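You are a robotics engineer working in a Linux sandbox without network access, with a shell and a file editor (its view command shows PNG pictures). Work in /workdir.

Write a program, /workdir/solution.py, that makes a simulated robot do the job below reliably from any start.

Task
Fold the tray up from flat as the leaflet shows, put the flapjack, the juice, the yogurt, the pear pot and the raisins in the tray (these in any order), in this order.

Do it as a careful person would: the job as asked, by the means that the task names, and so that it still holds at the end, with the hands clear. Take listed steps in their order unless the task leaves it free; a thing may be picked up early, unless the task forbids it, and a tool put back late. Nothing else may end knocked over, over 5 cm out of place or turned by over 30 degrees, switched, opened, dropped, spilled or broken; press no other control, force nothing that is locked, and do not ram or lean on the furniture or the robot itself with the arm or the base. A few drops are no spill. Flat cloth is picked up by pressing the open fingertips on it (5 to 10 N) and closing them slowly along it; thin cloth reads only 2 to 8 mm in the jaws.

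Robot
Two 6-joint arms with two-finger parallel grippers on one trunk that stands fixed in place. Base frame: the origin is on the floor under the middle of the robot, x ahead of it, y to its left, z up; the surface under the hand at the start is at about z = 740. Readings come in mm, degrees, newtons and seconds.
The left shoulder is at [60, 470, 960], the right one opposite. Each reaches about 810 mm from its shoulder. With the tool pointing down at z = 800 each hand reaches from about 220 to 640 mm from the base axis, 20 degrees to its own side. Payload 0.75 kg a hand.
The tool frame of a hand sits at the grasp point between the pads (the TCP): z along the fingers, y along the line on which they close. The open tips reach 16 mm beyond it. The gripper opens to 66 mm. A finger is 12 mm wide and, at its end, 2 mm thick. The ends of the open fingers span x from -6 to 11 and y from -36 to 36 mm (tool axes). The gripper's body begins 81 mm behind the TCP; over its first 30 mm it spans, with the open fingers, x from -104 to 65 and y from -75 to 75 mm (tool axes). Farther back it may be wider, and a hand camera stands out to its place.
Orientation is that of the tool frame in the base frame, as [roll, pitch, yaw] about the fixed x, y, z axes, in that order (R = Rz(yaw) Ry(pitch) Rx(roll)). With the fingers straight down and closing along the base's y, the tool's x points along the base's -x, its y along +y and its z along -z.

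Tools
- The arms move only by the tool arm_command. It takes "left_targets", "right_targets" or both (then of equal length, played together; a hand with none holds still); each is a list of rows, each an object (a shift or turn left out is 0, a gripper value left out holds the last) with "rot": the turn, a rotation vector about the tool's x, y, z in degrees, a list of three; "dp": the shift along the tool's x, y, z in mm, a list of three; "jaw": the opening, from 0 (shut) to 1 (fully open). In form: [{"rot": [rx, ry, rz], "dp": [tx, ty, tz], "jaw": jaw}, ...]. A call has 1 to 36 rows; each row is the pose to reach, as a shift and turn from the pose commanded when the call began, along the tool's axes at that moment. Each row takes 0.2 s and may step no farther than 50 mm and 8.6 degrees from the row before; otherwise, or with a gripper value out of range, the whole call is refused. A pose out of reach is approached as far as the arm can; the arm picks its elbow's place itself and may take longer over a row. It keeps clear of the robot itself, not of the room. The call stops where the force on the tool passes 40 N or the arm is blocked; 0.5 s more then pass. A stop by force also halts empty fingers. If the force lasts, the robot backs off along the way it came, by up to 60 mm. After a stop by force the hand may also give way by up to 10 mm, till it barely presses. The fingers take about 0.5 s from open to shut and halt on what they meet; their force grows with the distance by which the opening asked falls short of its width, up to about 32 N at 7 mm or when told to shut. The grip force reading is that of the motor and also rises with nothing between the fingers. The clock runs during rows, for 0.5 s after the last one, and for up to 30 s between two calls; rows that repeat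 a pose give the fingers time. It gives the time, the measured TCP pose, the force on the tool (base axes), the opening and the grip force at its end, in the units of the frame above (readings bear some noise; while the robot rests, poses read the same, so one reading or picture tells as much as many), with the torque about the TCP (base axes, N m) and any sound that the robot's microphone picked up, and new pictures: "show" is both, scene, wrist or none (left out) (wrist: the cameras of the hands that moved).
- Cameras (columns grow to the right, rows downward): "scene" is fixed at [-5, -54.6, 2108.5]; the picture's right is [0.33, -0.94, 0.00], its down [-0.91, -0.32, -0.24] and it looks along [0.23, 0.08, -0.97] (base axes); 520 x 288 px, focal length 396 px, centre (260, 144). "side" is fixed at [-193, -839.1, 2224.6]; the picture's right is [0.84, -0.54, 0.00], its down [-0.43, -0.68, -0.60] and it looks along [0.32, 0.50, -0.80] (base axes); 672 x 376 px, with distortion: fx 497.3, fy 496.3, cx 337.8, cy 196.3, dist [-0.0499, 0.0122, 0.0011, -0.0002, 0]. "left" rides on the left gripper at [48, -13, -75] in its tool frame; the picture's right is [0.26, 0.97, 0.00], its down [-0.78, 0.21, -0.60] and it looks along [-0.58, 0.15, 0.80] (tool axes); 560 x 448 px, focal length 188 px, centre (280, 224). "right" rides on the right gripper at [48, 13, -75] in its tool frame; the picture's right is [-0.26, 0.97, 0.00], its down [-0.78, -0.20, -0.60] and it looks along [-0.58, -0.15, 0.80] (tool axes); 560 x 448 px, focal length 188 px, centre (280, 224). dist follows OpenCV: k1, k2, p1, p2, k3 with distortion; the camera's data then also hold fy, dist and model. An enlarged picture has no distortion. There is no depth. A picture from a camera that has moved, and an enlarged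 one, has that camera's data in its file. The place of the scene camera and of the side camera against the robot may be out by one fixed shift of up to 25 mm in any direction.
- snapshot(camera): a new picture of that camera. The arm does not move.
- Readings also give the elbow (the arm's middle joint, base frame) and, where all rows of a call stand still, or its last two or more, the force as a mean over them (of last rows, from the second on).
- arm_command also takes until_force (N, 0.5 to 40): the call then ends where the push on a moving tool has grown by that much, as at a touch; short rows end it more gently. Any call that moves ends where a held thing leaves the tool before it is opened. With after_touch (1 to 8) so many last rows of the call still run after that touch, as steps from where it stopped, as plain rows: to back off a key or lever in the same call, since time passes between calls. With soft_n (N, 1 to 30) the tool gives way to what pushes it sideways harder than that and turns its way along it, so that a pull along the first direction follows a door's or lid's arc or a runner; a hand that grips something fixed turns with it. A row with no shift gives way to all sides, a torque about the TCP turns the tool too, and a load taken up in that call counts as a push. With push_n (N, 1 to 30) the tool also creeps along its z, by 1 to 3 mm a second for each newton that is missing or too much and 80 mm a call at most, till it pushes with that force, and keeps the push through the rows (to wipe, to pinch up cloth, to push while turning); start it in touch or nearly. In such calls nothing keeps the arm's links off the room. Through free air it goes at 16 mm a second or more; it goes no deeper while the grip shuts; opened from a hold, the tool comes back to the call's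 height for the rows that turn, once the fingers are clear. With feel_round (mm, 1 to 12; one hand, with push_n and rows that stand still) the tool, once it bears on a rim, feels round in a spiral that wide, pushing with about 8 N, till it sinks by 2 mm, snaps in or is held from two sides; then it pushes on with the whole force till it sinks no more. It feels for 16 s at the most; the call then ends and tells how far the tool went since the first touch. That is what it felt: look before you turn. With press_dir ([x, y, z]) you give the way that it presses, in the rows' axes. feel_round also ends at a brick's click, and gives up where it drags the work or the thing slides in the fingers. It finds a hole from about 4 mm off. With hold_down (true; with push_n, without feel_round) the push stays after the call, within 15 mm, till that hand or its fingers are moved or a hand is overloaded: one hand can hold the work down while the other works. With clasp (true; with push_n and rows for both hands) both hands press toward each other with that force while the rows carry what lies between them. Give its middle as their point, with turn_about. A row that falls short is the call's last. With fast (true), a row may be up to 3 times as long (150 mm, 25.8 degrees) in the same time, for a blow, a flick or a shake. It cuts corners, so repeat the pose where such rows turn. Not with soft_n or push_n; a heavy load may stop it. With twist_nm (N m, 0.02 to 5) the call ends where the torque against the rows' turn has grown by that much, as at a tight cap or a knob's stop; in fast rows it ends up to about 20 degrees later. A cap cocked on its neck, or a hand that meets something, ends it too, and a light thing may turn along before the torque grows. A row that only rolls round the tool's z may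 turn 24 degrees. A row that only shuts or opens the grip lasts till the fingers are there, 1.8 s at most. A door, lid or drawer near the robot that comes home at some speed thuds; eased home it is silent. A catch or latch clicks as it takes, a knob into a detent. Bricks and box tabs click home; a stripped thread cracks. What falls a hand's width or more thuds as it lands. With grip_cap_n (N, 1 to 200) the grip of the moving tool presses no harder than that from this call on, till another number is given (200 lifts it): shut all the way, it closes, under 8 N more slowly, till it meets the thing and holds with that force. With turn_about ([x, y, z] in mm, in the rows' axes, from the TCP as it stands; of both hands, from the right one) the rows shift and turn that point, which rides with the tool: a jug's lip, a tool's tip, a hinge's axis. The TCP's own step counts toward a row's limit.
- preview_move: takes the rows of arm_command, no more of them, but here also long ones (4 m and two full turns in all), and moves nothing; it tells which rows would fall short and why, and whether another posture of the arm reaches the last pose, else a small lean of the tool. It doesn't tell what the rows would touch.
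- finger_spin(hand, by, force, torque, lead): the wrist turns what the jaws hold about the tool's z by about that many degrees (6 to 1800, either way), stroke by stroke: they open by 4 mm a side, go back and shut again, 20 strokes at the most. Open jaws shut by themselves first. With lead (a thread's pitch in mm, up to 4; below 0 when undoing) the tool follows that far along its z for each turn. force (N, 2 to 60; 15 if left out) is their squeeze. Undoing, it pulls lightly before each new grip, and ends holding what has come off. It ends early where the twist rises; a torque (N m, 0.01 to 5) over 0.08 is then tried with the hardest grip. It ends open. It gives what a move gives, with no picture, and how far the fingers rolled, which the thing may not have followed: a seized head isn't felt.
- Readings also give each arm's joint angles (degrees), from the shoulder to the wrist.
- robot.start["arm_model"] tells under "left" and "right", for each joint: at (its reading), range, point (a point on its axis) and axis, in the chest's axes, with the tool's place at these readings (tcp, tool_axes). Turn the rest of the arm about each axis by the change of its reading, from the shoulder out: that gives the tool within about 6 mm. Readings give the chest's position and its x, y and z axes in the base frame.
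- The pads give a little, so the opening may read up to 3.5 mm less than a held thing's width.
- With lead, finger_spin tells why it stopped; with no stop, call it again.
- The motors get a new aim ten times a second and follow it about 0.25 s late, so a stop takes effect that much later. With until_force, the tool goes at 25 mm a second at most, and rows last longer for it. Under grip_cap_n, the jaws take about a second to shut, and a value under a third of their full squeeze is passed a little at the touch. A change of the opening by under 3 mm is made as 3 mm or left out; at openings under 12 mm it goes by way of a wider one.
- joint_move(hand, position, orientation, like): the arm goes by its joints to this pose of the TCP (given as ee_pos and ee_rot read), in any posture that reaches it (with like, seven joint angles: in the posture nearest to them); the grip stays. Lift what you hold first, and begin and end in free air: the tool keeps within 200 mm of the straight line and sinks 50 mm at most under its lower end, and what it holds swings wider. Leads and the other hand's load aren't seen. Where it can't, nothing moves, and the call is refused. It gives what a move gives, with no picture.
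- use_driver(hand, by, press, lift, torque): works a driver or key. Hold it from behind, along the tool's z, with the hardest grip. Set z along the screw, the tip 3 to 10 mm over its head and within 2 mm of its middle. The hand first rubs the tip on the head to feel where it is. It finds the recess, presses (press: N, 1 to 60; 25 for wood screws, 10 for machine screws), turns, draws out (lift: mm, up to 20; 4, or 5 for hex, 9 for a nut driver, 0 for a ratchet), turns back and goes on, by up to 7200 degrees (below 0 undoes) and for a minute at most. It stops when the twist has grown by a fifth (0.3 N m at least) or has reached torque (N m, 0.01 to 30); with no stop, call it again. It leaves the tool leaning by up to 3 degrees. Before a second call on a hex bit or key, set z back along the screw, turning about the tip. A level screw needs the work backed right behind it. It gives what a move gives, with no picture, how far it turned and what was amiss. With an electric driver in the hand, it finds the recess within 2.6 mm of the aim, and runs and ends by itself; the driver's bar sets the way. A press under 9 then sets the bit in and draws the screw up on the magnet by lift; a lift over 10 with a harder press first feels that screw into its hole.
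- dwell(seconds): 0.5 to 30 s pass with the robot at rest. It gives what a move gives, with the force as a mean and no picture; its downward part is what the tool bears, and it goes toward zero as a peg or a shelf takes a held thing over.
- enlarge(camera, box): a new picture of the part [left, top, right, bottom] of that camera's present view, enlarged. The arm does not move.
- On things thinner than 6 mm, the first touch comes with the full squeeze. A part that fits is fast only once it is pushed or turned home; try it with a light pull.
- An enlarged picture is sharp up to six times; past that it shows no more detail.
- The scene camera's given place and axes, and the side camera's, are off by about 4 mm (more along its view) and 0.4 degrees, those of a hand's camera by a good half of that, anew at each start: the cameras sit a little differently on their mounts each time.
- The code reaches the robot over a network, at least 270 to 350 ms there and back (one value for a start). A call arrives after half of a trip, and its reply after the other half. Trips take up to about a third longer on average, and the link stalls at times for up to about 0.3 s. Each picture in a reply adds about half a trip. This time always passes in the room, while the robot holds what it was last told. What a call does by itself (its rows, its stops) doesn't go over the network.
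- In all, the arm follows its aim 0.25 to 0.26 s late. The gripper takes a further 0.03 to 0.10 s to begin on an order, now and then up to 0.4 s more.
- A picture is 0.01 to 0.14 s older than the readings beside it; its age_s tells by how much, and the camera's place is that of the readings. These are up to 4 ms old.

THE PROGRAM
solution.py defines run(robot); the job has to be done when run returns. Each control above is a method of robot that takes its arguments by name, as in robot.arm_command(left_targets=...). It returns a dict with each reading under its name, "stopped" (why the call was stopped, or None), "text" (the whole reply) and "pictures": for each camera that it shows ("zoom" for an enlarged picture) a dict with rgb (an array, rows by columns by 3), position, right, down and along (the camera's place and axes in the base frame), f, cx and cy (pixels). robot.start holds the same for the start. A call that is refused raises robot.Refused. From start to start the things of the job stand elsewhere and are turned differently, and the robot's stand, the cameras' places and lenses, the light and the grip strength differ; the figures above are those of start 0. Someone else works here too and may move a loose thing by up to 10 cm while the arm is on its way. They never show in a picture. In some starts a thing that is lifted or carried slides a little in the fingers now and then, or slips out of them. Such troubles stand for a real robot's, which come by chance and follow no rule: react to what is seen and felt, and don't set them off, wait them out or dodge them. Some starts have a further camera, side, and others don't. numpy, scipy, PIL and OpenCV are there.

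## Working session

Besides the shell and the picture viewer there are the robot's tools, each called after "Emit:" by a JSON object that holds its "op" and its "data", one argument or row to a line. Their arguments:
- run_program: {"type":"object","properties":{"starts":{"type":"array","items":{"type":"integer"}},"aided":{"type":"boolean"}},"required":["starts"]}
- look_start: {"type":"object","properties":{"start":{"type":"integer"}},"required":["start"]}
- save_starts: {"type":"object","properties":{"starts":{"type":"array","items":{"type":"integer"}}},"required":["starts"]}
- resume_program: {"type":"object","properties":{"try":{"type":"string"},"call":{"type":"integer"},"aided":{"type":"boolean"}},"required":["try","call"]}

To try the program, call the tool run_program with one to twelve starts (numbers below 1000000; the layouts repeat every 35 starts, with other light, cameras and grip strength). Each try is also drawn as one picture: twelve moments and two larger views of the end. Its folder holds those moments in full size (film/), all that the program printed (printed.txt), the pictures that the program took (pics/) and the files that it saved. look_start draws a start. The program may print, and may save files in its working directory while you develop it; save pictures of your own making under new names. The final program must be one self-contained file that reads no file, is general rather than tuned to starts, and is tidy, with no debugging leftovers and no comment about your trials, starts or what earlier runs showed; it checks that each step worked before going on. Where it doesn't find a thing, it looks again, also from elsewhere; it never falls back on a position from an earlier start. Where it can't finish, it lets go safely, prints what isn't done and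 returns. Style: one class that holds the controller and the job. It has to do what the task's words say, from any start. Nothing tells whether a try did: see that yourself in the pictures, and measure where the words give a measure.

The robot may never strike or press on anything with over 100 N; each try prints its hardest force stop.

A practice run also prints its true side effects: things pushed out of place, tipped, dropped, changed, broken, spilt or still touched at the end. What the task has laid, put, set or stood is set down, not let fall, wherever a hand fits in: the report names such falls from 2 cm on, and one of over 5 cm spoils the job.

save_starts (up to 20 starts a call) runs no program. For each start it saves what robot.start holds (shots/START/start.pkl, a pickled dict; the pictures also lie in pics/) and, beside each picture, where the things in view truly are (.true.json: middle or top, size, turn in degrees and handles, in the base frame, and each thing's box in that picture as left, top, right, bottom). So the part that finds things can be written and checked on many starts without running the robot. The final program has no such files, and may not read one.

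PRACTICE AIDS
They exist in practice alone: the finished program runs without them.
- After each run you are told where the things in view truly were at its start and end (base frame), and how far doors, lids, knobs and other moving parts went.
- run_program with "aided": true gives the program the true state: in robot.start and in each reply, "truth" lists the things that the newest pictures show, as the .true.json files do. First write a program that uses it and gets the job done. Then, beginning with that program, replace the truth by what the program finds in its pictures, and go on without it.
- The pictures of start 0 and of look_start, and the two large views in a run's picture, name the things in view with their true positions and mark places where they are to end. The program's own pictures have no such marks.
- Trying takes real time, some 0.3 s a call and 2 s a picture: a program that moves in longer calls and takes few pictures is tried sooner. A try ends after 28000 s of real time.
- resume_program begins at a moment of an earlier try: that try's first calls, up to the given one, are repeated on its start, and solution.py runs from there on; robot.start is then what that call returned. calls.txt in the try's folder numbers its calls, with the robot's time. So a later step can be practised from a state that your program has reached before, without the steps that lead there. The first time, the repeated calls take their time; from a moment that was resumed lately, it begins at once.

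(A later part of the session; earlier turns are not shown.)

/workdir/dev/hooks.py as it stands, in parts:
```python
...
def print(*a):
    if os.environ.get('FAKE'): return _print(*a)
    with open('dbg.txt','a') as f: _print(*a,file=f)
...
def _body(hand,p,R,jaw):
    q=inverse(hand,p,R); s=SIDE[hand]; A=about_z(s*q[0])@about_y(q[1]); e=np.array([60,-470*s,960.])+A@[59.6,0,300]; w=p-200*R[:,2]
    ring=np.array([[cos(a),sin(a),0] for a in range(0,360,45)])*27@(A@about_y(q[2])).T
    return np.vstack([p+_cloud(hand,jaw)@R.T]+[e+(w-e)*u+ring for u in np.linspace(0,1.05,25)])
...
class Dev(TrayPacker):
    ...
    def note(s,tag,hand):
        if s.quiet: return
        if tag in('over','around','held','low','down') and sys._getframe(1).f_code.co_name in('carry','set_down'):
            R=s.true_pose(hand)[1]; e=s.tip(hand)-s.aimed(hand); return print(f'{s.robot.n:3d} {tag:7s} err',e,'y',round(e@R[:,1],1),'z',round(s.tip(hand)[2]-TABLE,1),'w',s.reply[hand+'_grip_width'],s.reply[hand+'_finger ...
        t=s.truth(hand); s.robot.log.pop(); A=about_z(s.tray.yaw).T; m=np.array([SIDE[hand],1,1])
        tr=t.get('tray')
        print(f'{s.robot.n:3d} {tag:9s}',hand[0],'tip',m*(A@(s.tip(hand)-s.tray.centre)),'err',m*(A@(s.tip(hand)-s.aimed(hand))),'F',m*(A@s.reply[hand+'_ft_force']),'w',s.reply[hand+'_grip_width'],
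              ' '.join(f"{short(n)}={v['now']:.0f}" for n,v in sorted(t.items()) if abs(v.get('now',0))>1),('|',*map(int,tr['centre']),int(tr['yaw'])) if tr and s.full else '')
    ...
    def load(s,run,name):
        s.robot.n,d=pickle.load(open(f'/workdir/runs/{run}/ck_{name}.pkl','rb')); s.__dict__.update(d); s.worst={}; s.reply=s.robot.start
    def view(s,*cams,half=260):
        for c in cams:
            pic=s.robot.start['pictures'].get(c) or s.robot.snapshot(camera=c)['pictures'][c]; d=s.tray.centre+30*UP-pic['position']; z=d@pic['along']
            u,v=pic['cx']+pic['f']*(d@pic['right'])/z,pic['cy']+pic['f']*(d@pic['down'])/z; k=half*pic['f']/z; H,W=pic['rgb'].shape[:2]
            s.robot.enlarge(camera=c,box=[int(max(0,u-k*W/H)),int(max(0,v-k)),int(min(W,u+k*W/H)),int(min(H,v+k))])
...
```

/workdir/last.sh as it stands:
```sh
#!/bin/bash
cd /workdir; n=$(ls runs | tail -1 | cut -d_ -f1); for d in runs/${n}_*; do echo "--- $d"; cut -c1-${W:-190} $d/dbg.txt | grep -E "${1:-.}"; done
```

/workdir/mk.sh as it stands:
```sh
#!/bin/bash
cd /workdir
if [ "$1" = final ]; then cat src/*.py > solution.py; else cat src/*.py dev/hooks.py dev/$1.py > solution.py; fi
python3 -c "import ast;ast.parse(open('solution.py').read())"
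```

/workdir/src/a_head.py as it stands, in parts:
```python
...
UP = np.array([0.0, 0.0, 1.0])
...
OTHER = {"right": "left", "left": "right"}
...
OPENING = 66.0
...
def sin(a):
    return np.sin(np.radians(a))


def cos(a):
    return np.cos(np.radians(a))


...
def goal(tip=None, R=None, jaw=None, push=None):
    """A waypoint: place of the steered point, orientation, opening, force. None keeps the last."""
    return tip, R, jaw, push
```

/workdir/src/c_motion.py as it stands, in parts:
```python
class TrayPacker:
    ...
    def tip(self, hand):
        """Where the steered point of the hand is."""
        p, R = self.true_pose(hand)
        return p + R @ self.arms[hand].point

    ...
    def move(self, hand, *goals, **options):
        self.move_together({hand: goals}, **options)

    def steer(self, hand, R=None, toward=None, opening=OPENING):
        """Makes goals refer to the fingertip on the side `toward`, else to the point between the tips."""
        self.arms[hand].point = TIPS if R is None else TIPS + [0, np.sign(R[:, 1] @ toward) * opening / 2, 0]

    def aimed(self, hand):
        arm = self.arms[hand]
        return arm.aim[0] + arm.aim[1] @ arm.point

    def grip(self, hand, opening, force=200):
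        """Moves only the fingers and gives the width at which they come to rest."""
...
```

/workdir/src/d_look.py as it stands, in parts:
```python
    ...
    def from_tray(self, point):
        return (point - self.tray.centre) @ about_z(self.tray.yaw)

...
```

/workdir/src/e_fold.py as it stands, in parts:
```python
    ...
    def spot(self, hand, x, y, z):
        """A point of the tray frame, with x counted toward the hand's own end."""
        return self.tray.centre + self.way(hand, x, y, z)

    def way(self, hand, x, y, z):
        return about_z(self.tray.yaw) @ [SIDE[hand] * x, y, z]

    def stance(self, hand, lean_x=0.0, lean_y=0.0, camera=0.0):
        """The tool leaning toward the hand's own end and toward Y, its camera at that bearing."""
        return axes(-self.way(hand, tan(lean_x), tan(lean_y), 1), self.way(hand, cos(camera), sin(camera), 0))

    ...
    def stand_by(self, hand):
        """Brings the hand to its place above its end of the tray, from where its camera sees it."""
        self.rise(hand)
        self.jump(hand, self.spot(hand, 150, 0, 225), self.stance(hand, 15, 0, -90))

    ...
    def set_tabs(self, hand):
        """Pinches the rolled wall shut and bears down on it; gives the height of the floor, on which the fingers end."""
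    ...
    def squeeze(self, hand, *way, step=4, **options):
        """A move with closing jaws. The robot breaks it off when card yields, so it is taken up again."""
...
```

```bash
cd /workdir && cat dev/k1.py | head -30; cat > dev/k3.py <<'E'
def square(self,hand):
    for s in (1,-1):
        R = self.stance(hand, 18, 8 * s)
        self.steer(hand, R, self.way(hand, 0, s, 0))
        self.move(hand, goal(self.spot(hand, 75, s * 104, 150), R, OPENING), goal(self.spot(hand, 75, s * 104, 42)), free=True)
        self.move(hand, goal(self.spot(hand, 75, s * 77, 42)), goal(push=self.way(hand, 0, -8 * s, 0)), goal(), goal(), step=10); self.note('sq',hand)
        self.move(hand, goal(self.spot(hand, 75, s * 100, 42), push=np.zeros(3)), goal(self.spot(hand, 75, s * 100, 150))); self.note('sq off',hand)
def roll(self,hand,notes=True):
    def inner_tip(x, z, lean=50, opening=54):
        R = self.stance(hand, lean, 0, -90)
        return goal(self.spot(hand, x + opening / 2 * cos(lean), 0, z - opening / 2 * sin(lean)), R, opening)
    self.steer(hand)
    self.move(hand, inner_tip(205, 125), inner_tip(195, 62), free=True)
    self.move(hand, inner_tip(155, 60), inner_tip(134, 72), inner_tip(114, 77), step=15); self.note('appr',hand)
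    for p in [(99,79),(83,72),(76,56,40,54),(73,42,28,50),(74,30,14,44),(81,19,4,36),(88,11,0,30)]:
        self.squeeze(hand, inner_tip(*p), step=7, angle=4); self.note(str(p[:2]),hand)
def exp(j):
    j.load('059_start7','344'); hand='left'; self=j; j.full=False
    square(j,hand); j.stand_by(hand); roll(j,hand); j.set_tabs(hand)
E
./mk.sh k3
```

```text
def exp(j):
    j.load('055_start13','263'); hand='right'; s=-1; self=j; j.full=True
    def beside(a):
        return goal(self.spot(hand, 110 + 52 * cos(a), s * (80 - 52 * sin(a)), np.interp(a, [5, 100], [14, 36])))
    R = self.stance(hand, 20, 3 * s)
    self.steer(hand, R, self.way(hand, 0, s, 0))
    self.move(hand, goal(beside(-55)[0] + 85 * UP, R, OPENING), beside(-55), free=True); j.note('down',hand)
    A=np.linspace(-38, 130, 15)
    for k in range(0,15,2):
        self.move(hand, *map(beside, A[k:k+2]),until_force=24); j.note(str(round(A[k:k+2][-1])),hand)
    self.wait(2)
    self.move(hand, *map(beside, np.linspace(120, 55, 6)), goal(beside(55)[0] + 75 * UP)); j.note('end',hand); j.view('side')
```

Emit:
{"op": "resume_program", "data": {
  "try": "059_start7",
  "call": 344,
  "aided": true
}}

```text
start 7: the program ran to its end; ended at 788 s after 35 calls; force stops 0; side effects: togo is still touched; picture: runs/067_start7/film.png
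truly, at the start (base frame, mm): tray middle [423.0, -91.0, 741.0], turned 72.0 degrees; flapjack middle [472.0, -526.0, 751.0], turned -112.0 degrees; tray inside top [419.0, -90.0, 743.0], turned 72.0 degrees; juice middle [259.0, 2.0, 792.0], turned 63.0 degrees; yogurt middle [494.0, -342.0, 783.0], turned 45.0 degrees; pear pot middle [297.0, -388.0, 764.0], turned -168.0 degrees; raisins middle [246.0, 323.0, 776.0], turned 156.0 degrees; tray left inner wall middle [362.0, -281.0, 741.0], turned to 0.0 degrees (shut 90.0, open 0.0); tray left wall top middle [371.0, -253.0, 741.0], turned to 0.0 degrees (shut 90.0, open 0.0); tray back wall middle [324.0, -60.0, 741.0], turned to 0.0 degrees (shut 90.0, open 0.0); tray left front ear middle [476.0, -260.0, 741.0], turned to 0.0 degrees (shut 90.0, open 0.0); tray left outer wall middle [380.0, -225.0, 741.0], turned to 0.0 degrees (shut 90.0, open 0.0); tray right back ear middle [370.0, 77.0, 741.0], turned to 0.0 degrees (shut 90.0, open 0.0); tray right outer wall middle [465.0, 42.0, 741.0], turned to 0.0 degrees (shut 90.0, open 0.0); tray left back ear middle [282.0, -198.0, 741.0], turned to 0.0 degrees (shut 90.0, open 0.0); tray right wall top middle [474.0, 70.0, 741.0], turned to 0.0 degrees (shut 90.0, open 0.0)
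truly, at the end (base frame, mm): tray middle [408.0, -33.0, 741.0], turned 89.0 degrees; flapjack middle [472.0, -526.0, 751.0], turned -112.0 degrees; tray inside top [404.0, -33.0, 743.0], turned 89.0 degrees; juice middle [359.0, 383.0, 792.0], turned 63.0 degrees; yogurt middle [339.0, -516.0, 783.0], turned 46.0 degrees; pear pot middle [297.0, -388.0, 764.0], turned -168.0 degrees; raisins middle [246.0, 323.0, 776.0], turned 156.0 degrees; tray right wall top middle [410.0, 78.0, 795.0], turned to 81.3 degrees (shut 90.0, open 0.0); tray right inner wall middle [409.0, 74.0, 769.0], turned to 97.9 degrees (shut 90.0, open 0.0); tray right outer wall middle [410.0, 81.0, 768.0], turned to 89.5 degrees (shut 90.0, open 0.0); tray right back ear middle [368.0, 78.0, 766.0], turned to 89.6 degrees (shut 90.0, open 0.0); tray right front ear middle [453.0, 77.0, 768.0], turned to 89.6 degrees (shut 90.0, open 0.0); tray back wall middle [332.0, -31.0, 768.0], turned to 91.3 degrees (shut 90.0, open 0.0); tray front wall middle [485.0, -34.0, 768.0], turned to 87.8 degrees (shut 90.0, open 0.0); tray left back ear middle [363.0, -149.0, 766.0], turned to 78.2 degrees (shut 90.0, open 0.0); tray left front ear middle [449.0, -151.0, 768.0], turned to 77.6 degrees (shut 90.0, open 0.0)
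truly, parts that move: tray left inner wall turns from 90 (shut) to 0 (open) degrees: 0 at the start, 0 to 0 on the way, -0 at the end; tray left wall top turns from 90 (shut) to 0 (open) degrees: 0 at the start, 0 to 0.2 on the way, 0.2 at the end; tray back wall turns from 90 (shut) to 0 (open) degrees: 0 at the start, 0 to 91.7 on the way, 91.3 at the end; tray left front ear turns from 90 (shut) to 0 (open) degrees: 0 at the start, 0 to 77.7 on the way, 77.6 at the end; tray left outer wall turns from 90 (shut) to 0 (open) degrees: 0 at the start, 0 to 0.2 on the way, 0.1 at the end; tray right back ear turns from 90 (shut) to 0 (open) degrees: 0 at the start, 0 to 90 on the way, 89.6 at the end; tray right outer wall turns from 90 (shut) to 0 (open) degrees: 0 at the start, 0 to 90.5 on the way, 89.5 at the end; tray left back ear turns from 90 (shut) to 0 (open) degrees: 0 at the start, 0 to 78.4 on the way, 78.2 at the end
```

```bash
cd /workdir; ./last.sh | sed -E "s/ (lbe|lfe)=[0-9]+//g"
```

```text
--- runs/067_start7
347 sq        l tip [79.4 68.9 30. ] err [  4.4  -8.1 -12. ] F [-5.2 13.3  4.2] w 65.9 bw=83 fw=92 rbe=81 rfe=89 riw=18 row=48 rwt=21 
349 sq off    l tip [ 76.   98.1 141.3] err [ 1.  -1.9 -8.7] F [-0.4  0.5 -2.5] w 65.6 bw=83 fw=86 rfe=84 riw=18 
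352 sq        l tip [ 72.5 -70.1  46.3] err [-2.5  6.9  4.3] F [ 5.  -8.7 -2.6] w 65.9 bw=92 fw=86 rbe=89 riw=18 row=48 rwt=21 
354 sq off    l tip [  75.2 -102.2  145.4] err [ 0.2 -2.2 -4.6] F [ 0.4 -0.1 -2.9] w 65.6 bw=92 fw=86 rbe=89 rfe=83 riw=18 
358 appr      l tip [131.9   1.4  53.5] err [ 0.6  1.4 -2.8] F [ 3.5 -3.6  1.7] w 55.4 bw=92 fw=84 rbe=90 rfe=88 riw=18 row=81 rwt=22 
360 (99, 79)  l tip [118.7   1.9  56.3] err [ 2.4  1.9 -2. ] F [ 4.6 -3.2  2.6] w 55.4 bw=92 fw=84 rbe=90 rfe=89 riw=18 row=88 rwt=23 
362 (83, 72)  l tip [103.9   2.7  51.4] err [3.5 2.7 0.1] F [ 5.2 -2.5  3.4] w 55.4 bw=92 fw=84 rbe=90 rfe=90 riw=27 row=90 rwt=36 
364 (76, 56)  l tip [97.8  3.2 40.8] err [1.1 3.2 2.2] F [ 5.6 -4.4  4.6] w 55.7 bw=92 fw=84 rbe=90 rfe=90 riw=36 row=90 rwt=56 
366 (73, 42)  l tip [94.8  3.3 33.9] err [-0.3  3.3  3.7] F [ 4.5 -4.3  4.7] w 50.2 bw=92 fw=84 rbe=90 rfe=90 riw=43 row=90 rwt=68 
368 (74, 30)  l tip [94.1  1.3 27.1] err [-1.2  1.3  2.4] F [ 4.  -3.7  3. ] w 45.4 bw=91 fw=84 rbe=90 rfe=90 riw=48 row=89 rwt=79 
370 (81, 19)  l tip [97.7  0.7 19. ] err [-1.3  0.7  1.2] F [ 4.5 -4.2  3.2] w 36.5 bw=91 fw=86 rbe=90 rfe=90 riw=47 row=89 rwt=98 
372 (88, 11)  l tip [100.6   0.5  13.1] err [-2.4  0.5  2.1] F [ 3.9 -3.7  2.6] w 30.1 bw=91 fw=86 rbe=90 rfe=90 riw=58 row=89 rwt=98 
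374 pinched   l tip [108.7   1.   13.7] err [-1.1  1.   1.7] F [-5.9  3.6  2.9] w 8.3 bw=91 fw=86 rbe=90 rfe=90 riw=110 row=90 rwt=70 
376 down      l tip [109.1   1.   13.6] err [ 0.4  0.1 -0.1] F [-7.6  4.5 21.4] w 8.3 bw=91 fw=86 rbe=90 rfe=90 riw=109 row=90 rwt=71 
   !! 377 heard: click, click
378 floor     l tip [110.5  -2.6   3.3] err [ 0.7 -2.6 -0.7] F [-4.6  0.8 33. ] w 9.3 bw=91 fw=88 rbe=90 rfe=90 riw=99 row=90 rwt=82 
```

```bash
cd /workdir && python3 - <<'E'
s=open('dev/k3.py').read()
a=s.index("    for p in [(99,79)"); 
s=s[:a]+'''    self.squeeze(hand, *(inner_tip(*p) for p in [(99,79),(83,72),(76,56,40,54),(73,42,28,50),(74,30,14,44),(81,19,4,36),(88,11,0,30)]), step=2.2, angle=2); self.note('low',hand)
def exp(j):
    j.load('059_start7','344'); hand='left'; self=j; j.full=False
    roll(j,hand); j.set_tabs(hand)
'''
open('dev/k3.py','w').write(s)
E
./mk.sh k3
```

```text
(no output)
```

Emit:
{"op": "resume_program", "data": {
  "try": "059_start7",
  "call": 344,
  "aided": true
}}

```text
start 7: the program ran to its end; ended at 768 s after 15 calls; force stops 0; side effects: togo is still touched; picture: runs/068_start7/film.png
truly, at the start (base frame, mm): tray middle [423.0, -91.0, 741.0], turned 72.0 degrees; flapjack middle [472.0, -526.0, 751.0], turned -112.0 degrees; tray inside top [419.0, -90.0, 743.0], turned 72.0 degrees; juice middle [259.0, 2.0, 792.0], turned 63.0 degrees; yogurt middle [494.0, -342.0, 783.0], turned 45.0 degrees; pear pot middle [297.0, -388.0, 764.0], turned -168.0 degrees; raisins middle [246.0, 323.0, 776.0], turned 156.0 degrees; tray left inner wall middle [362.0, -281.0, 741.0], turned to 0.0 degrees (shut 90.0, open 0.0); tray left wall top middle [371.0, -253.0, 741.0], turned to 0.0 degrees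 (shut 90.0, open 0.0); tray back wall middle [324.0, -60.0, 741.0], turned to 0.0 degrees (shut 90.0, open 0.0); tray left front ear middle [476.0, -260.0, 741.0], turned to 0.0 degrees (shut 90.0, open 0.0); tray left outer wall middle [380.0, -225.0, 741.0], turned to 0.0 degrees (shut 90.0, open 0.0); tray right back ear middle [370.0, 77.0, 741.0], turned to 0.0 degrees (shut 90.0, open 0.0); tray right outer wall middle [465.0, 42.0, 741.0], turned to 0.0 degrees (shut 90.0, open 0.0); tray left back ear middle [282.0, -198.0, 741.0], turned to 0.0 degrees (shut 90.0, open 0.0); tray right wall top middle [474.0, 70.0, 741.0], turned to 0.0 degrees (shut 90.0, open 0.0)
truly, at the end (base frame, mm): tray middle [404.0, -34.0, 741.0], turned 91.0 degrees; flapjack middle [472.0, -526.0, 751.0], turned -112.0 degrees; tray inside top [400.0, -34.0, 743.0], turned 91.0 degrees; juice middle [359.0, 383.0, 792.0], turned 63.0 degrees; yogurt middle [339.0, -516.0, 783.0], turned 46.0 degrees; pear pot middle [297.0, -388.0, 764.0], turned -168.0 degrees; raisins middle [246.0, 323.0, 776.0], turned 156.0 degrees; tray right inner wall middle [401.0, 89.0, 801.0], turned to 69.5 degrees (shut 90.0, open 0.0); tray right wall top middle [400.0, 112.0, 787.0], turned to 33.8 degrees (shut 90.0, open 0.0); tray right outer wall middle [401.0, 96.0, 763.0], turned to 51.9 degrees (shut 90.0, open 0.0); tray front wall middle [483.0, -32.0, 768.0], turned to 83.9 degrees (shut 90.0, open 0.0); tray right front ear middle [446.0, 81.0, 770.0], turned to 83.0 degrees (shut 90.0, open 0.0); tray left front ear middle [452.0, -150.0, 770.0], turned to 77.7 degrees (shut 90.0, open 0.0); tray back wall middle [324.0, -36.0, 768.0], turned to 84.0 degrees (shut 90.0, open 0.0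); tray right back ear middle [356.0, 79.0, 770.0], turned to 83.0 degrees (shut 90.0, open 0.0); tray left back ear middle [361.0, -152.0, 770.0], turned to 78.4 degrees (shut 90.0, open 0.0)
truly, parts that move: tray left inner wall turns from 90 (shut) to 0 (open) degrees: 0 at the start, 0 to 0 on the way, -0 at the end; tray left wall top turns from 90 (shut) to 0 (open) degrees: 0 at the start, 0 to 0.2 on the way, 0.2 at the end; tray back wall turns from 90 (shut) to 0 (open) degrees: 0 at the start, 0 to 84 on the way, 84 at the end; tray left front ear turns from 90 (shut) to 0 (open) degrees: 0 at the start, 0 to 77.7 on the way, 77.7 at the end; tray left outer wall turns from 90 (shut) to 0 (open) degrees: 0 at the start, 0 to 0.1 on the way, 0.1 at the end; tray right back ear turns from 90 (shut) to 0 (open) degrees: 0 at the start, 0 to 91.4 on the way, 83 at the end; tray right outer wall turns from 90 (shut) to 0 (open) degrees: 0 at the start, 0 to 90.6 on the way, 51.9 at the end; tray left back ear turns from 90 (shut) to 0 (open) degrees: 0 at the start, 0 to 78.4 on the way, 78.4 at the end
```

```bash
cd /workdir; ./last.sh | sed -E "s/ (lbe|lfe)=[0-9]+//g"
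```

```text
--- runs/068_start7
347 appr      l tip [132.9   0.7  55.5] err [ 1.5  0.7 -0.8] F [ 2.9 -3.   2.5] w 55.4 bw=83 fw=78 rbe=88 rfe=87 riw=18 row=80 rwt=22 
   !! 349 stopped in row 7 (left hand): the held thing left the tool; the commanded pose is now the measured one
352 low       l tip [100.   -0.6  11.5] err [-3.  -0.6  0.5] F [-5.4  4.4  0. ] w 29.4 bw=83 fw=83 rbe=90 rfe=90 riw=106 row=89 rwt=49 
354 pinched   l tip [108.6  -0.1  10. ] err [-1.2 -0.1 -2. ] F [-7.5  6.3 -5.7] w 8.0 bw=84 fw=84 rbe=90 rfe=90 riw=122 row=90 rwt=57 
356 down      l tip [108.8  -0.    9.8] err [ 0.2  0.1 -0.2] F [-6.2  4.9 16.1] w 8.0 bw=84 fw=84 rbe=90 rfe=90 riw=120 row=90 rwt=59 
358 floor     l tip [108.5  -0.1   8.1] err [-1.3 -0.1  4.1] F [-3.8  2.7 17.2] w 8.6 bw=84 fw=84 rbe=90 rfe=90 riw=119 row=90 rwt=61 
```

```bash
cd /workdir && cat > dev/k3.py <<'E'
def press_in(self,hand):
    other=OTHER[hand]
    def inner_tip(x, z, lean=50, opening=54, force=0):
        R = self.stance(hand, lean, 0, -90)
        return goal(self.spot(hand, x + opening / 2 * cos(lean), 0, z - opening / 2 * sin(lean)), R, opening, -force*UP)
    def foot(a):
        return goal(self.spot(hand, 102 - 44*sin(a), 0, 59 - 44*cos(a)), self.stance(other, 32, 0, 180))
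    self.steer(hand)
    self.move(hand, inner_tip(205, 125), inner_tip(195, 62), free=True)
    self.move(hand, inner_tip(155, 60), inner_tip(134, 72), inner_tip(114, 77), step=15)
    self.squeeze(hand, *(inner_tip(*p) for p in [(99,79),(83,72),(84,60,52,50),(93,48,54,38)]), step=5, angle=4); self.note('bite',hand)
    self.squeeze(hand, inner_tip(93,48,54,38,12),goal(),goal()); self.note('press',hand)
    self.move(other, goal(push=np.zeros(3)), goal(self.aimed(other)+40*UP), foot(70))
    self.move(other, *map(foot, np.linspace(60,0,7)), goal(push=self.way(hand,5,0,0)), step=6); self.note('foot',other);self.note('foot',hand); self.view('side',half=130)
    for f in (20,28,33):
        self.squeeze(hand, inner_tip(93,47,54,38,f),goal(),goal()); self.note('press',hand)
    self.squeeze(hand, inner_tip(93,48,54,38,10))
    self.move(other, goal(push=np.zeros(3)), foot(30),foot(70)); self.note('off',hand)
def exp(j):
    j.load('059_start7','369'); hand='left'; self=j; j.full=True
    press_in(j,hand)
E
./mk.sh k3
```

```text
(no output)
```

Emit:
{"op": "resume_program", "data": {
  "try": "059_start7",
  "call": 369,
  "aided": true
}}

```text
start 7: the program ran to its end; ended at 815 s after 17 calls; force stops 1, the hardest at 46 N; side effects: togo is still touched; togo left front ear is still touched; togo left back ear is still touched; togo right inner is still touched; picture: runs/069_start7/film.png
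truly, at the start (base frame, mm): tray middle [423.0, -91.0, 741.0], turned 72.0 degrees; flapjack middle [472.0, -526.0, 751.0], turned -112.0 degrees; tray inside top [419.0, -90.0, 743.0], turned 72.0 degrees; juice middle [259.0, 2.0, 792.0], turned 63.0 degrees; yogurt middle [494.0, -342.0, 783.0], turned 45.0 degrees; pear pot middle [297.0, -388.0, 764.0], turned -168.0 degrees; raisins middle [246.0, 323.0, 776.0], turned 156.0 degrees; tray left inner wall middle [362.0, -281.0, 741.0], turned to 0.0 degrees (shut 90.0, open 0.0); tray left wall top middle [371.0, -253.0, 741.0], turned to 0.0 degrees (shut 90.0, open 0.0); tray back wall middle [324.0, -60.0, 741.0], turned to 0.0 degrees (shut 90.0, open 0.0); tray left front ear middle [476.0, -260.0, 741.0], turned to 0.0 degrees (shut 90.0, open 0.0); tray left outer wall middle [380.0, -225.0, 741.0], turned to 0.0 degrees (shut 90.0, open 0.0); tray right back ear middle [370.0, 77.0, 741.0], turned to 0.0 degrees (shut 90.0, open 0.0); tray right outer wall middle [465.0, 42.0, 741.0], turned to 0.0 degrees (shut 90.0, open 0.0); tray left back ear middle [282.0, -198.0, 741.0], turned to 0.0 degrees (shut 90.0, open 0.0); tray right wall top middle [474.0, 70.0, 741.0], turned to 0.0 degrees (shut 90.0, open 0.0)
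truly, at the end (base frame, mm): tray middle [405.0, -13.0, 768.0], turned 90.0 degrees; flapjack middle [472.0, -526.0, 751.0], turned -112.0 degrees; tray inside top [401.0, -13.0, 770.0], turned 90.0 degrees; juice middle [359.0, 383.0, 792.0], turned 63.0 degrees; yogurt middle [339.0, -516.0, 783.0], turned 46.0 degrees; pear pot middle [297.0, -388.0, 764.0], turned -168.0 degrees; raisins middle [246.0, 323.0, 776.0], turned 156.0 degrees; tray right outer wall middle [404.0, 104.0, 776.0], turned to 87.7 degrees (shut 90.0, open 0.0); tray right inner wall middle [404.0, 89.0, 787.0], turned to 109.4 degrees (shut 90.0, open 0.0); tray right wall top middle [403.0, 108.0, 804.0], turned to 41.9 degrees (shut 90.0, open 0.0); tray right back ear middle [359.0, 100.0, 777.0], turned to 89.3 degrees (shut 90.0, open 0.0); tray front wall middle [484.0, -8.0, 797.0], turned to 84.8 degrees (shut 90.0, open 0.0); tray back wall middle [326.0, -9.0, 792.0], turned to 84.7 degrees (shut 90.0, open 0.0); tray left front ear middle [460.0, -92.0, 811.0], turned to 135.8 degrees (shut 90.0, open 0.0); tray left back ear middle [355.0, -99.0, 810.0], turned to 122.3 degrees (shut 90.0, open 0.0); tray left outer wall middle [406.0, -151.0, 792.0], turned to 0.1 degrees (shut 90.0, open 0.0)
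truly, parts that move: tray left inner wall turns from 90 (shut) to 0 (open) degrees: 0 at the start, 0 to 0 on the way, 0 at the end; tray left wall top turns from 90 (shut) to 0 (open) degrees: 0 at the start, 0 to 0.2 on the way, 0.2 at the end; tray back wall turns from 90 (shut) to 0 (open) degrees: 0 at the start, 0 to 84.8 on the way, 84.7 at the end; tray left front ear turns from 90 (shut) to 0 (open) degrees: 0 at the start, 0 to 135.9 on the way, 135.8 at the end; tray left outer wall turns from 90 (shut) to 0 (open) degrees: 0 at the start, 0 to 0.1 on the way, 0.1 at the end; tray right back ear turns from 90 (shut) to 0 (open) degrees: 0 at the start, 0 to 89.3 on the way, 89.3 at the end; tray right outer wall turns from 90 (shut) to 0 (open) degrees: 0 at the start, 0 to 87.7 on the way, 87.7 at the end; tray left back ear turns from 90 (shut) to 0 (open) degrees: 0 at the start, 0 to 124.3 on the way, 122.3 at the end
SETBACK a move ended early: stopped in row 3 (left hand): the force on the tool passed its limit at 46 N (the readings are from after the stop) (hand on the other arm); the commanded pose is now the measured one
```

```bash
cd /workdir; ./last.sh | sed -E "s/ (lbe|lfe)=[0-9]+//g"; cp $(ls runs/069*/pics/*zoom.png) v/a.png
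```

```text
--- runs/069_start7
373 bite      l tip [106.7   1.7  32.3] err [ 2.5  1.7 -0.4] F [-2.4  1.7  3.1] w 37.4 bw=84 fw=83 rbe=89 rfe=89 riw=90 row=85 rwt=40 ('|', 404, -33, 741, 91)
375 press     l tip [107.9   1.9  27.8] err [ 3.7  1.9 -4.8] F [-5.1  2.2 16.5] w 40.3 bw=84 fw=84 rbe=89 rfe=89 riw=88 row=86 rwt=53 ('|', 404, -33, 741, 91)
378 foot      r tip [-99.1   4.5  17.1] err [2.9 4.5 2.1] F [12.6 -2.3 -1.3] w 23.4 bw=85 fw=85 rbe=89 rfe=89 riw=109 row=88 rwt=42 ('|', 406, -16, 769, 91)
379 foot      l tip [113.5   0.1  16.4] err [  9.3   0.1 -16.2] F [ 0.6 -0.3 15.5] w 37.1 bw=85 fw=85 rbe=89 rfe=89 riw=109 row=88 rwt=42 ('|', 406, -16, 769, 91)
383 press     l tip [113.5   0.1  16.2] err [  9.4   0.1 -15.4] F [-1.9  0.4 22.4] w 36.8 bw=85 fw=85 rbe=89 rfe=89 riw=109 row=88 rwt=42 ('|', 406, -12, 771, 91)
385 press     l tip [113.4   0.1  15.9] err [  9.3   0.1 -15.7] F [-2.3 -2.5 34. ] w 36.8 bw=85 fw=85 rbe=89 rfe=89 riw=109 row=88 rwt=42 ('|', 405, -13, 770, 90)
   !! 386 stopped in row 3 (left hand): the force on the tool passed its limit at 46 N (the readings are from after the stop) (hand on the other arm); the commanded pose is now the measured 
SETBACK a move ended early: stopped in row 3 (left hand): the force on the tool passed its limit at 46 N (the readings are from after the stop) (hand on the other arm); the commanded pose is
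```

View /workdir/v/a.png

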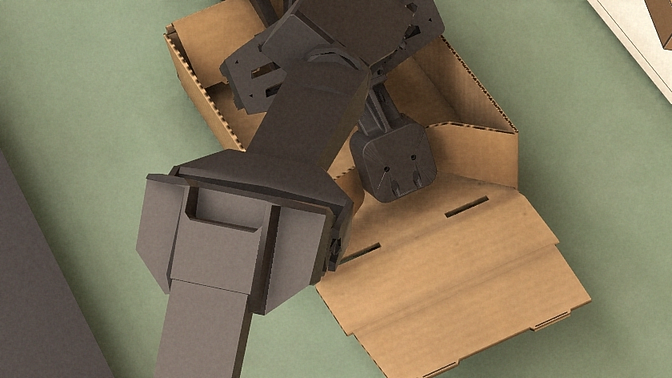

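```bash
cd /workdir && cat > dev/k3.py <<'E'
def roll(self,hand,notes=True):
    def inner_tip(x, z, lean=50, opening=54):
        R = self.stance(hand, lean, 0, -90)
        return goal(self.spot(hand, x + opening / 2 * cos(lean), 0, z - opening / 2 * sin(lean)), R, opening)
    self.steer(hand)
    self.move(hand, inner_tip(205, 125), inner_tip(195, 62), free=True)
    self.move(hand, inner_tip(155, 60), inner_tip(134, 72), inner_tip(114, 77), step=15)
    self.squeeze(hand, *(inner_tip(*p) for p in [(99,79),(83,72),(76,56,40,54),(73,42,28,50),(74,30,14,44),(81,19,4,36),(88,11,0,30)]), step=5, angle=3); self.note('low',hand)
def gap(self): return cKDTree(_body('left',*self.arms['left'].aim,self.arms['left'].jaw)).query(_body('right',*self.arms['right'].aim,self.arms['right'].jaw))[0].min()
def press_in(self,hand):
    other=OTHER[hand]
    self.squeeze(hand, goal(self.spot(hand, 107, 0, 14), jaw=20), goal(self.spot(hand, 107, -10, 16), self.stance(hand, 0, -38, -90))); self.note('lean',hand)
    self.squeeze(hand, goal(self.spot(hand, 109.8, -10, 16), jaw=0), goal(), goal(), goal(), goal(push=-8*UP), grip_cap_n=8); self.note('pinch',hand)
    R=self.stance(other, 33, 0, 180)
    self.move(other, goal(push=np.zeros(3)), goal(self.aimed(other)+75*UP), goal(self.spot(hand, -30, 52, 78), R), goal(self.spot(hand, 107, 52, 78)),goal(self.spot(hand, 107, 52, 68)), free=True); self.note('over',other)
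    self.move(other, goal(self.spot(hand, 107, 52, 59)), goal(push=-15*UP), goal(), step=3); self.note('press',other); self.note('press',hand); print(gap(self))
    self.move(other, goal(self.spot(hand, 107, 52, 56),push=-27*UP), goal(), goal(), goal()); self.note('press',other); self.note('press',hand); self.view('side',half=160)
    self.grip(hand,14); self.note('open',hand)
    self.grip(hand,0,10); self.note('shut',hand)
    self.move(other, goal(push=np.zeros(3)), goal(self.aimed(other)+20*UP), goal(self.spot(hand, -30, 52, 90)))
    self.grip(hand,30); self.note('open',hand)
def exp(j):
    j.load('059_start7','369'); hand='left'; self=j; j.full=True
    roll(j,hand); press_in(j,hand); print(j.worst)
E
./mk.sh k3
```

```text
(no output)
```

Emit:
{"op": "resume_program", "data": {
  "try": "059_start7",
  "call": 369,
  "aided": true
}}

```text
start 7: the program ran to its end; ended at 832 s after 25 calls; force stops 0; side effects: togo right side is still touched; togo right inner is still touched; picture: runs/070_start7/film.png
truly, at the start (base frame, mm): tray middle [423.0, -91.0, 741.0], turned 72.0 degrees; flapjack middle [472.0, -526.0, 751.0], turned -112.0 degrees; tray inside top [419.0, -90.0, 743.0], turned 72.0 degrees; juice middle [259.0, 2.0, 792.0], turned 63.0 degrees; yogurt middle [494.0, -342.0, 783.0], turned 45.0 degrees; pear pot middle [297.0, -388.0, 764.0], turned -168.0 degrees; raisins middle [246.0, 323.0, 776.0], turned 156.0 degrees; tray left inner wall middle [362.0, -281.0, 741.0], turned to 0.0 degrees (shut 90.0, open 0.0); tray left wall top middle [371.0, -253.0, 741.0], turned to 0.0 degrees (shut 90.0, open 0.0); tray back wall middle [324.0, -60.0, 741.0], turned to 0.0 degrees (shut 90.0, open 0.0);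 tray left front ear middle [476.0, -260.0, 741.0], turned to 0.0 degrees (shut 90.0, open 0.0); tray left outer wall middle [380.0, -225.0, 741.0], turned to 0.0 degrees (shut 90.0, open 0.0); tray right back ear middle [370.0, 77.0, 741.0], turned to 0.0 degrees (shut 90.0, open 0.0); tray right outer wall middle [465.0, 42.0, 741.0], turned to 0.0 degrees (shut 90.0, open 0.0); tray left back ear middle [282.0, -198.0, 741.0], turned to 0.0 degrees (shut 90.0, open 0.0); tray right wall top middle [474.0, 70.0, 741.0], turned to 0.0 degrees (shut 90.0, open 0.0)
truly, at the end (base frame, mm): tray middle [406.0, -21.0, 742.0], turned 92.0 degrees; flapjack middle [472.0, -526.0, 751.0], turned -112.0 degrees; tray inside top [402.0, -22.0, 743.0], turned 92.0 degrees; juice middle [359.0, 383.0, 792.0], turned 63.0 degrees; yogurt middle [339.0, -516.0, 783.0], turned 46.0 degrees; pear pot middle [297.0, -388.0, 764.0], turned -168.0 degrees; raisins middle [246.0, 323.0, 776.0], turned 156.0 degrees; tray right inner wall middle [402.0, 76.0, 776.0], turned to 105.3 degrees (shut 90.0, open 0.0); tray right outer wall middle [402.0, 93.0, 768.0], turned to 88.2 degrees (shut 90.0, open 0.0); tray right back ear middle [357.0, 87.0, 770.0], turned to 89.4 degrees (shut 90.0, open 0.0); tray right wall top middle [402.0, 91.0, 797.0], turned to 48.6 degrees (shut 90.0, open 0.0); tray right front ear middle [447.0, 90.0, 770.0], turned to 89.4 degrees (shut 90.0, open 0.0); tray front wall middle [485.0, -19.0, 768.0], turned to 84.0 degrees (shut 90.0, open 0.0); tray left front ear middle [456.0, -137.0, 770.0], turned to 77.5 degrees (shut 90.0, open 0.0); tray back wall middle [327.0, -24.0, 768.0], turned to 84.1 degrees (shut 90.0, open 0.0); tray left back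 ear middle [365.0, -140.0, 770.0], turned to 78.2 degrees (shut 90.0, open 0.0)
truly, parts that move: tray left inner wall turns from 90 (shut) to 0 (open) degrees: 0 at the start, 0 to 0 on the way, 0 at the end; tray left wall top turns from 90 (shut) to 0 (open) degrees: 0 at the start, 0 to 0.2 on the way, 0.2 at the end; tray back wall turns from 90 (shut) to 0 (open) degrees: 0 at the start, 0 to 84.1 on the way, 84.1 at the end; tray left front ear turns from 90 (shut) to 0 (open) degrees: 0 at the start, 0 to 77.6 on the way, 77.5 at the end; tray left outer wall turns from 90 (shut) to 0 (open) degrees: 0 at the start, 0 to 0.1 on the way, 0.1 at the end; tray right back ear turns from 90 (shut) to 0 (open) degrees: 0 at the start, 0 to 90 on the way, 89.4 at the end; tray right outer wall turns from 90 (shut) to 0 (open) degrees: 0 at the start, 0 to 90.5 on the way, 88.2 at the end; tray left back ear turns from 90 (shut) to 0 (open) degrees: 0 at the start, 0 to 78.3 on the way, 78.2 at the end
```

```bash
cd /workdir; W=400 ./last.sh | sed -E "s/ (lbe|lfe)=[0-9]+//g"; cp $(ls runs/070*/pics/*zoom.png) v/a.png
```

```text
--- runs/070_start7
373 low       l tip [102.8  -2.9   8.7] err [-0.2 -2.9 -2.3] F [ 5.  -4.7  2. ] w 31.4 bw=84 fw=84 rbe=89 rfe=89 riw=107 row=88 rwt=48 ('|', 404, -33, 741, 91)
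375 lean      l tip [107.2 -13.1  12.4] err [ 0.2 -3.1 -3.6] F [-2.6  2.2  2.2] w 20.8 bw=84 fw=84 rbe=90 rfe=90 riw=117 row=90 rwt=50 ('|', 404, -33, 741, 91)
377 pinch     l tip [111.6 -13.5   7.6] err [ 1.8 -3.5 -8.4] F [-5.2  3.1  8.9] w 9.0 bw=84 fw=84 rbe=90 rfe=90 riw=120 row=90 rwt=60 ('|', 404, -33, 741, 91)
379 over      r tip [-103.8   49.    55.5] err [  3.2  -3.  -12.5] F [ 6.9 -6.7  1.7] w 24.0 bw=84 fw=84 rbe=90 rfe=90 riw=119 row=90 rwt=61 ('|', 405, -32, 741, 92)
381 press     r tip [-88.9  38.5  21.4] err [ 18.1 -13.5 -37.6] F [-1.2 -0.2  0.9] w 24.0 bw=84 fw=84 rbe=90 rfe=90 riw=118 row=90 rwt=62 ('|', 404, -32, 741, 92)
382 press     l tip [112.7 -14.    7.1] err [ 2.9 -4.  -8.9] F [-3.8  1.8 10.8] w 9.0 bw=84 fw=84 rbe=90 rfe=90 riw=118 row=90 rwt=62 ('|', 404, -32, 741, 92)
19.76706647690813
384 press     r tip [-82.   33.9   3.7] err [ 25.  -18.1 -52.3] F [-2.  1.  8.] w 24.3 bw=84 fw=84 rbe=90 rfe=90 riw=118 row=90 rwt=62 ('|', 404, -32, 741, 92)
385 press     l tip [112.7 -14.    7.1] err [ 2.9 -4.  -8.9] F [-3.3  2.2  8.9] w 9.0 bw=84 fw=84 rbe=90 rfe=90 riw=118 row=90 rwt=62 ('|', 404, -32, 741, 92)
389 open      l tip [112.7 -14.    7.4] err [ 2.9 -4.  -8.6] F [-1.6  0.6  1.7] w 14.1 bw=84 fw=84 rbe=90 rfe=90 riw=117 row=90 rwt=59 ('|', 404, -32, 741, 92)
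391 shut      l tip [112.5 -14.1   7.4] err [ 2.7 -4.1 -8.6] F [ 1.  -1.5  0. ] w 8.3 bw=84 fw=84 rbe=90 rfe=90 riw=120 row=90 rwt=60 ('|', 404, -32, 742, 92)
394 open      l tip [112.9 -13.3   7.8] err [ 3.1 -3.3 -8.2] F [ 0.5 -0.7  0.2] w 30.4 bw=84 fw=84 rbe=89 rfe=89 riw=105 row=88 rwt=49 ('|', 406, -21, 742, 92)
{('roll', 'left'): array([122. ,  29.7, 161.5,  35.5,  40. , 130.1]), ('squeeze', 'left'): array([32. , 40. , 95.8, 20.9, 32.3, 76.9]), ('press_in', 'right'): array([ 16.1,  40.9, 154.4,  11.6,  34.7,  32.1])}
```

View /workdir/v/a.png

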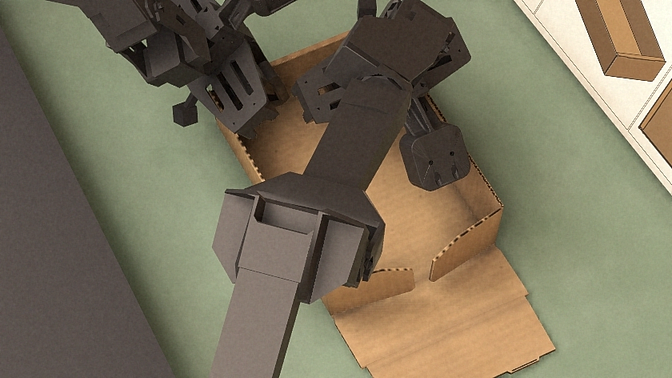

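```bash
cd /workdir && python3 - <<'E'
s=open('dev/k3.py').read()
a=s.index("    R=self.stance(other"); b=s.index("    self.grip(hand,14)")
s=s[:a]+'''    R=self.stance(other, 31, 0, 180); top=self.spot(hand, abs(self.from_tray(self.tip(hand))[0]) - 2, 52, 58)
    self.move(other, goal(push=np.zeros(3)), goal(self.aimed(other)+85*UP), goal(self.spot(hand, -30, 52, 92), R), goal(top+32*UP),goal(top+22*UP), free=True); self.note('over',other)
    self.move(other, goal(top+12*UP), free=True); self.note('over',other)
    self.move(other, goal(top+6*UP), free=True); self.note('over',other)
    self.move(other, goal(top), goal(push=-12*UP), goal(), step=3); self.note('press',other); self.note('press',hand); print(gap(self))
    self.move(other, goal(self.tip(other)-2*UP,push=-27*UP), goal(), goal(), goal()); self.note('press',other); self.note('press',hand); self.view('side',half=160)
'''+s[b:]
open('dev/k3.py','w').write(s)
E
./mk.sh k3
```

```text
(no output)
```

Emit:
{"op": "resume_program", "data": {
  "try": "059_start7",
  "call": 369,
  "aided": true
}}

```text
start 7: the program ran to its end; ended at 832 s after 29 calls; force stops 0; side effects: togo right side is still touched; togo right inner is still touched; picture: runs/071_start7/film.png
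truly, at the start (base frame, mm): tray middle [423.0, -91.0, 741.0], turned 72.0 degrees; flapjack middle [472.0, -526.0, 751.0], turned -112.0 degrees; tray inside top [419.0, -90.0, 743.0], turned 72.0 degrees; juice middle [259.0, 2.0, 792.0], turned 63.0 degrees; yogurt middle [494.0, -342.0, 783.0], turned 45.0 degrees; pear pot middle [297.0, -388.0, 764.0], turned -168.0 degrees; raisins middle [246.0, 323.0, 776.0], turned 156.0 degrees; tray left inner wall middle [362.0, -281.0, 741.0], turned to 0.0 degrees (shut 90.0, open 0.0); tray left wall top middle [371.0, -253.0, 741.0], turned to 0.0 degrees (shut 90.0, open 0.0); tray back wall middle [324.0, -60.0, 741.0], turned to 0.0 degrees (shut 90.0, open 0.0); tray left front ear middle [476.0, -260.0, 741.0], turned to 0.0 degrees (shut 90.0, open 0.0); tray left outer wall middle [380.0, -225.0, 741.0], turned to 0.0 degrees (shut 90.0, open 0.0); tray right back ear middle [370.0, 77.0, 741.0], turned to 0.0 degrees (shut 90.0, open 0.0); tray right outer wall middle [465.0, 42.0, 741.0], turned to 0.0 degrees (shut 90.0, open 0.0); tray left back ear middle [282.0, -198.0, 741.0], turned to 0.0 degrees (shut 90.0, open 0.0); tray right wall top middle [474.0, 70.0, 741.0], turned to 0.0 degrees (shut 90.0, open 0.0)
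truly, at the end (base frame, mm): tray middle [405.0, -23.0, 742.0], turned 91.0 degrees; flapjack middle [472.0, -526.0, 751.0], turned -112.0 degrees; tray inside top [401.0, -23.0, 743.0], turned 91.0 degrees; juice middle [359.0, 383.0, 792.0], turned 63.0 degrees; yogurt middle [339.0, -516.0, 783.0], turned 46.0 degrees; pear pot middle [297.0, -388.0, 764.0], turned -168.0 degrees; raisins middle [246.0, 323.0, 776.0], turned 156.0 degrees; tray right inner wall middle [402.0, 75.0, 776.0], turned to 101.5 degrees (shut 90.0, open 0.0); tray right outer wall middle [402.0, 91.0, 768.0], turned to 87.8 degrees (shut 90.0, open 0.0); tray right back ear middle [358.0, 86.0, 770.0], turned to 89.3 degrees (shut 90.0, open 0.0); tray right wall top middle [402.0, 90.0, 797.0], turned to 52.7 degrees (shut 90.0, open 0.0); tray right front ear middle [447.0, 89.0, 770.0], turned to 89.3 degrees (shut 90.0, open 0.0); tray front wall middle [484.0, -21.0, 768.0], turned to 84.6 degrees (shut 90.0, open 0.0); tray left front ear middle [454.0, -139.0, 770.0], turned to 77.4 degrees (shut 90.0, open 0.0); tray back wall middle [326.0, -25.0, 768.0], turned to 84.6 degrees (shut 90.0, open 0.0); tray left back ear middle [363.0, -141.0, 770.0], turned to 78.1 degrees (shut 90.0, open 0.0)
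truly, parts that move: tray left inner wall turns from 90 (shut) to 0 (open) degrees: 0 at the start, 0 to 0 on the way, 0 at the end; tray left wall top turns from 90 (shut) to 0 (open) degrees: 0 at the start, 0 to 0.2 on the way, 0.2 at the end; tray back wall turns from 90 (shut) to 0 (open) degrees: 0 at the start, 0 to 84.6 on the way, 84.6 at the end; tray left front ear turns from 90 (shut) to 0 (open) degrees: 0 at the start, 0 to 77.6 on the way, 77.4 at the end; tray left outer wall turns from 90 (shut) to 0 (open) degrees: 0 at the start, 0 to 0.1 on the way, 0.1 at the end; tray right back ear turns from 90 (shut) to 0 (open) degrees: 0 at the start, 0 to 90 on the way, 89.3 at the end; tray right outer wall turns from 90 (shut) to 0 (open) degrees: 0 at the start, 0 to 90.5 on the way, 87.8 at the end; tray left back ear turns from 90 (shut) to 0 (open) degrees: 0 at the start, 0 to 78.3 on the way, 78.1 at the end
```

```bash
cd /workdir; W=400 ./last.sh | sed -E "s/ (lbe|lfe)=[0-9]+//g"
```

```text
--- runs/071_start7
373 low       l tip [103.1  -2.9   8.1] err [ 0.1 -2.9 -2.9] F [ 4.6 -4.5  2.2] w 28.5 bw=84 fw=84 rbe=89 rfe=89 riw=109 row=88 rwt=48 ('|', 404, -33, 741, 91)
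375 lean      l tip [108.9 -12.8  11. ] err [ 1.9 -2.8 -5. ] F [-2.7  2.1  1.4] w 19.8 bw=84 fw=84 rbe=90 rfe=90 riw=119 row=90 rwt=50 ('|', 404, -33, 741, 91)
377 pinch     l tip [111.9 -13.1   8.3] err [ 2.1 -3.1 -7.7] F [-5.2  2.1 11.7] w 8.6 bw=85 fw=84 rbe=90 rfe=90 riw=120 row=90 rwt=60 ('|', 404, -33, 741, 91)
379 over      r tip [-106.4   48.2   67.4] err [  3.5  -3.8 -12.6] F [ 7.6 -6.4  0.3] w 24.0 bw=85 fw=85 rbe=90 rfe=90 riw=119 row=90 rwt=61 ('|', 404, -33, 742, 91)
381 over      r tip [-108.5   52.    65.5] err [ 1.4 -0.  -4.5] F [ 7.5 -7.3 -0.1] w 24.0 bw=85 fw=84 rbe=90 rfe=90 riw=119 row=90 rwt=61 ('|', 404, -33, 742, 91)
383 over      r tip [-109.3   51.4   59.6] err [ 0.6 -0.6 -4.4] F [-0.6  1.7  2.3] w 24.0 bw=85 fw=84 rbe=90 rfe=90 riw=118 row=90 rwt=61 ('|', 404, -33, 742, 91)
385 press     r tip [-107.2   49.9   55.7] err [ 2.8 -2.1 -2.3] F [-7.4  9.5 14.9] w 24.6 bw=85 fw=85 rbe=90 rfe=90 riw=113 row=90 rwt=67 ('|', 404, -32, 741, 91)
386 press     l tip [112.4 -13.4   7.4] err [ 2.6 -3.4 -8.6] F [-6.1  3.4  6.1] w 8.6 bw=85 fw=85 rbe=90 rfe=90 riw=113 row=90 rwt=67 ('|', 404, -32, 741, 91)
15.345626306109882
388 press     r tip [-83.2  32.3   3.6] err [ 24.  -17.6 -50.1] F [-8.   8.4 12.8] w 24.3 bw=85 fw=84 rbe=90 rfe=90 riw=110 row=90 rwt=70 ('|', 403, -32, 741, 91)
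389 press     l tip [112.6 -13.6   7.2] err [ 2.8 -3.6 -8.8] F [-6.4  2.9  9.4] w 9.0 bw=85 fw=84 rbe=90 rfe=90 riw=110 row=90 rwt=70 ('|', 403, -32, 741, 91)
393 open      l tip [112.6 -13.4   7.5] err [ 2.8 -3.4 -8.5] F [-1.6 -0.1  0. ] w 13.8 bw=85 fw=84 rbe=90 rfe=90 riw=110 row=90 rwt=68 ('|', 404, -32, 741, 91)
395 shut      l tip [112.4 -13.5   7.6] err [ 2.6 -3.5 -8.4] F [ 0.8 -1.5  0.6] w 8.3 bw=85 fw=84 rbe=90 rfe=90 riw=113 row=90 rwt=67 ('|', 403, -32, 741, 91)
398 open      l tip [111.9 -12.6   7.5] err [ 2.1 -2.6 -8.5] F [-1.7  0.7 -0.3] w 30.4 bw=85 fw=85 rbe=89 rfe=89 riw=102 row=88 rwt=53 ('|', 405, -23, 742, 91)
{('roll', 'left'): array([122. ,  29.7, 161.5,  35.5,  40. , 130.1]), ('squeeze', 'left'): array([32. , 40. , 95.8, 20.9, 32.3, 76.9]), ('press_in', 'right'): array([  9.7,  40.9, 154.4,  10.1,  34.7,  24.1])}
```

```bash
cd /workdir && sed -i 's/- 2, 52, 58)/- 1, 54, 58); D=self.way(hand,0.35,0.2,-0.92)/; s/goal(push=-12\*UP), goal(), step=3/goal(push=12*D), goal(), step=3/; s/goal(self.tip(other)-2\*UP,push=-27\*UP)/goal(top-3*UP,push=29*D)/' dev/k3.py; ./mk.sh k3
```

```text
(no output)
```

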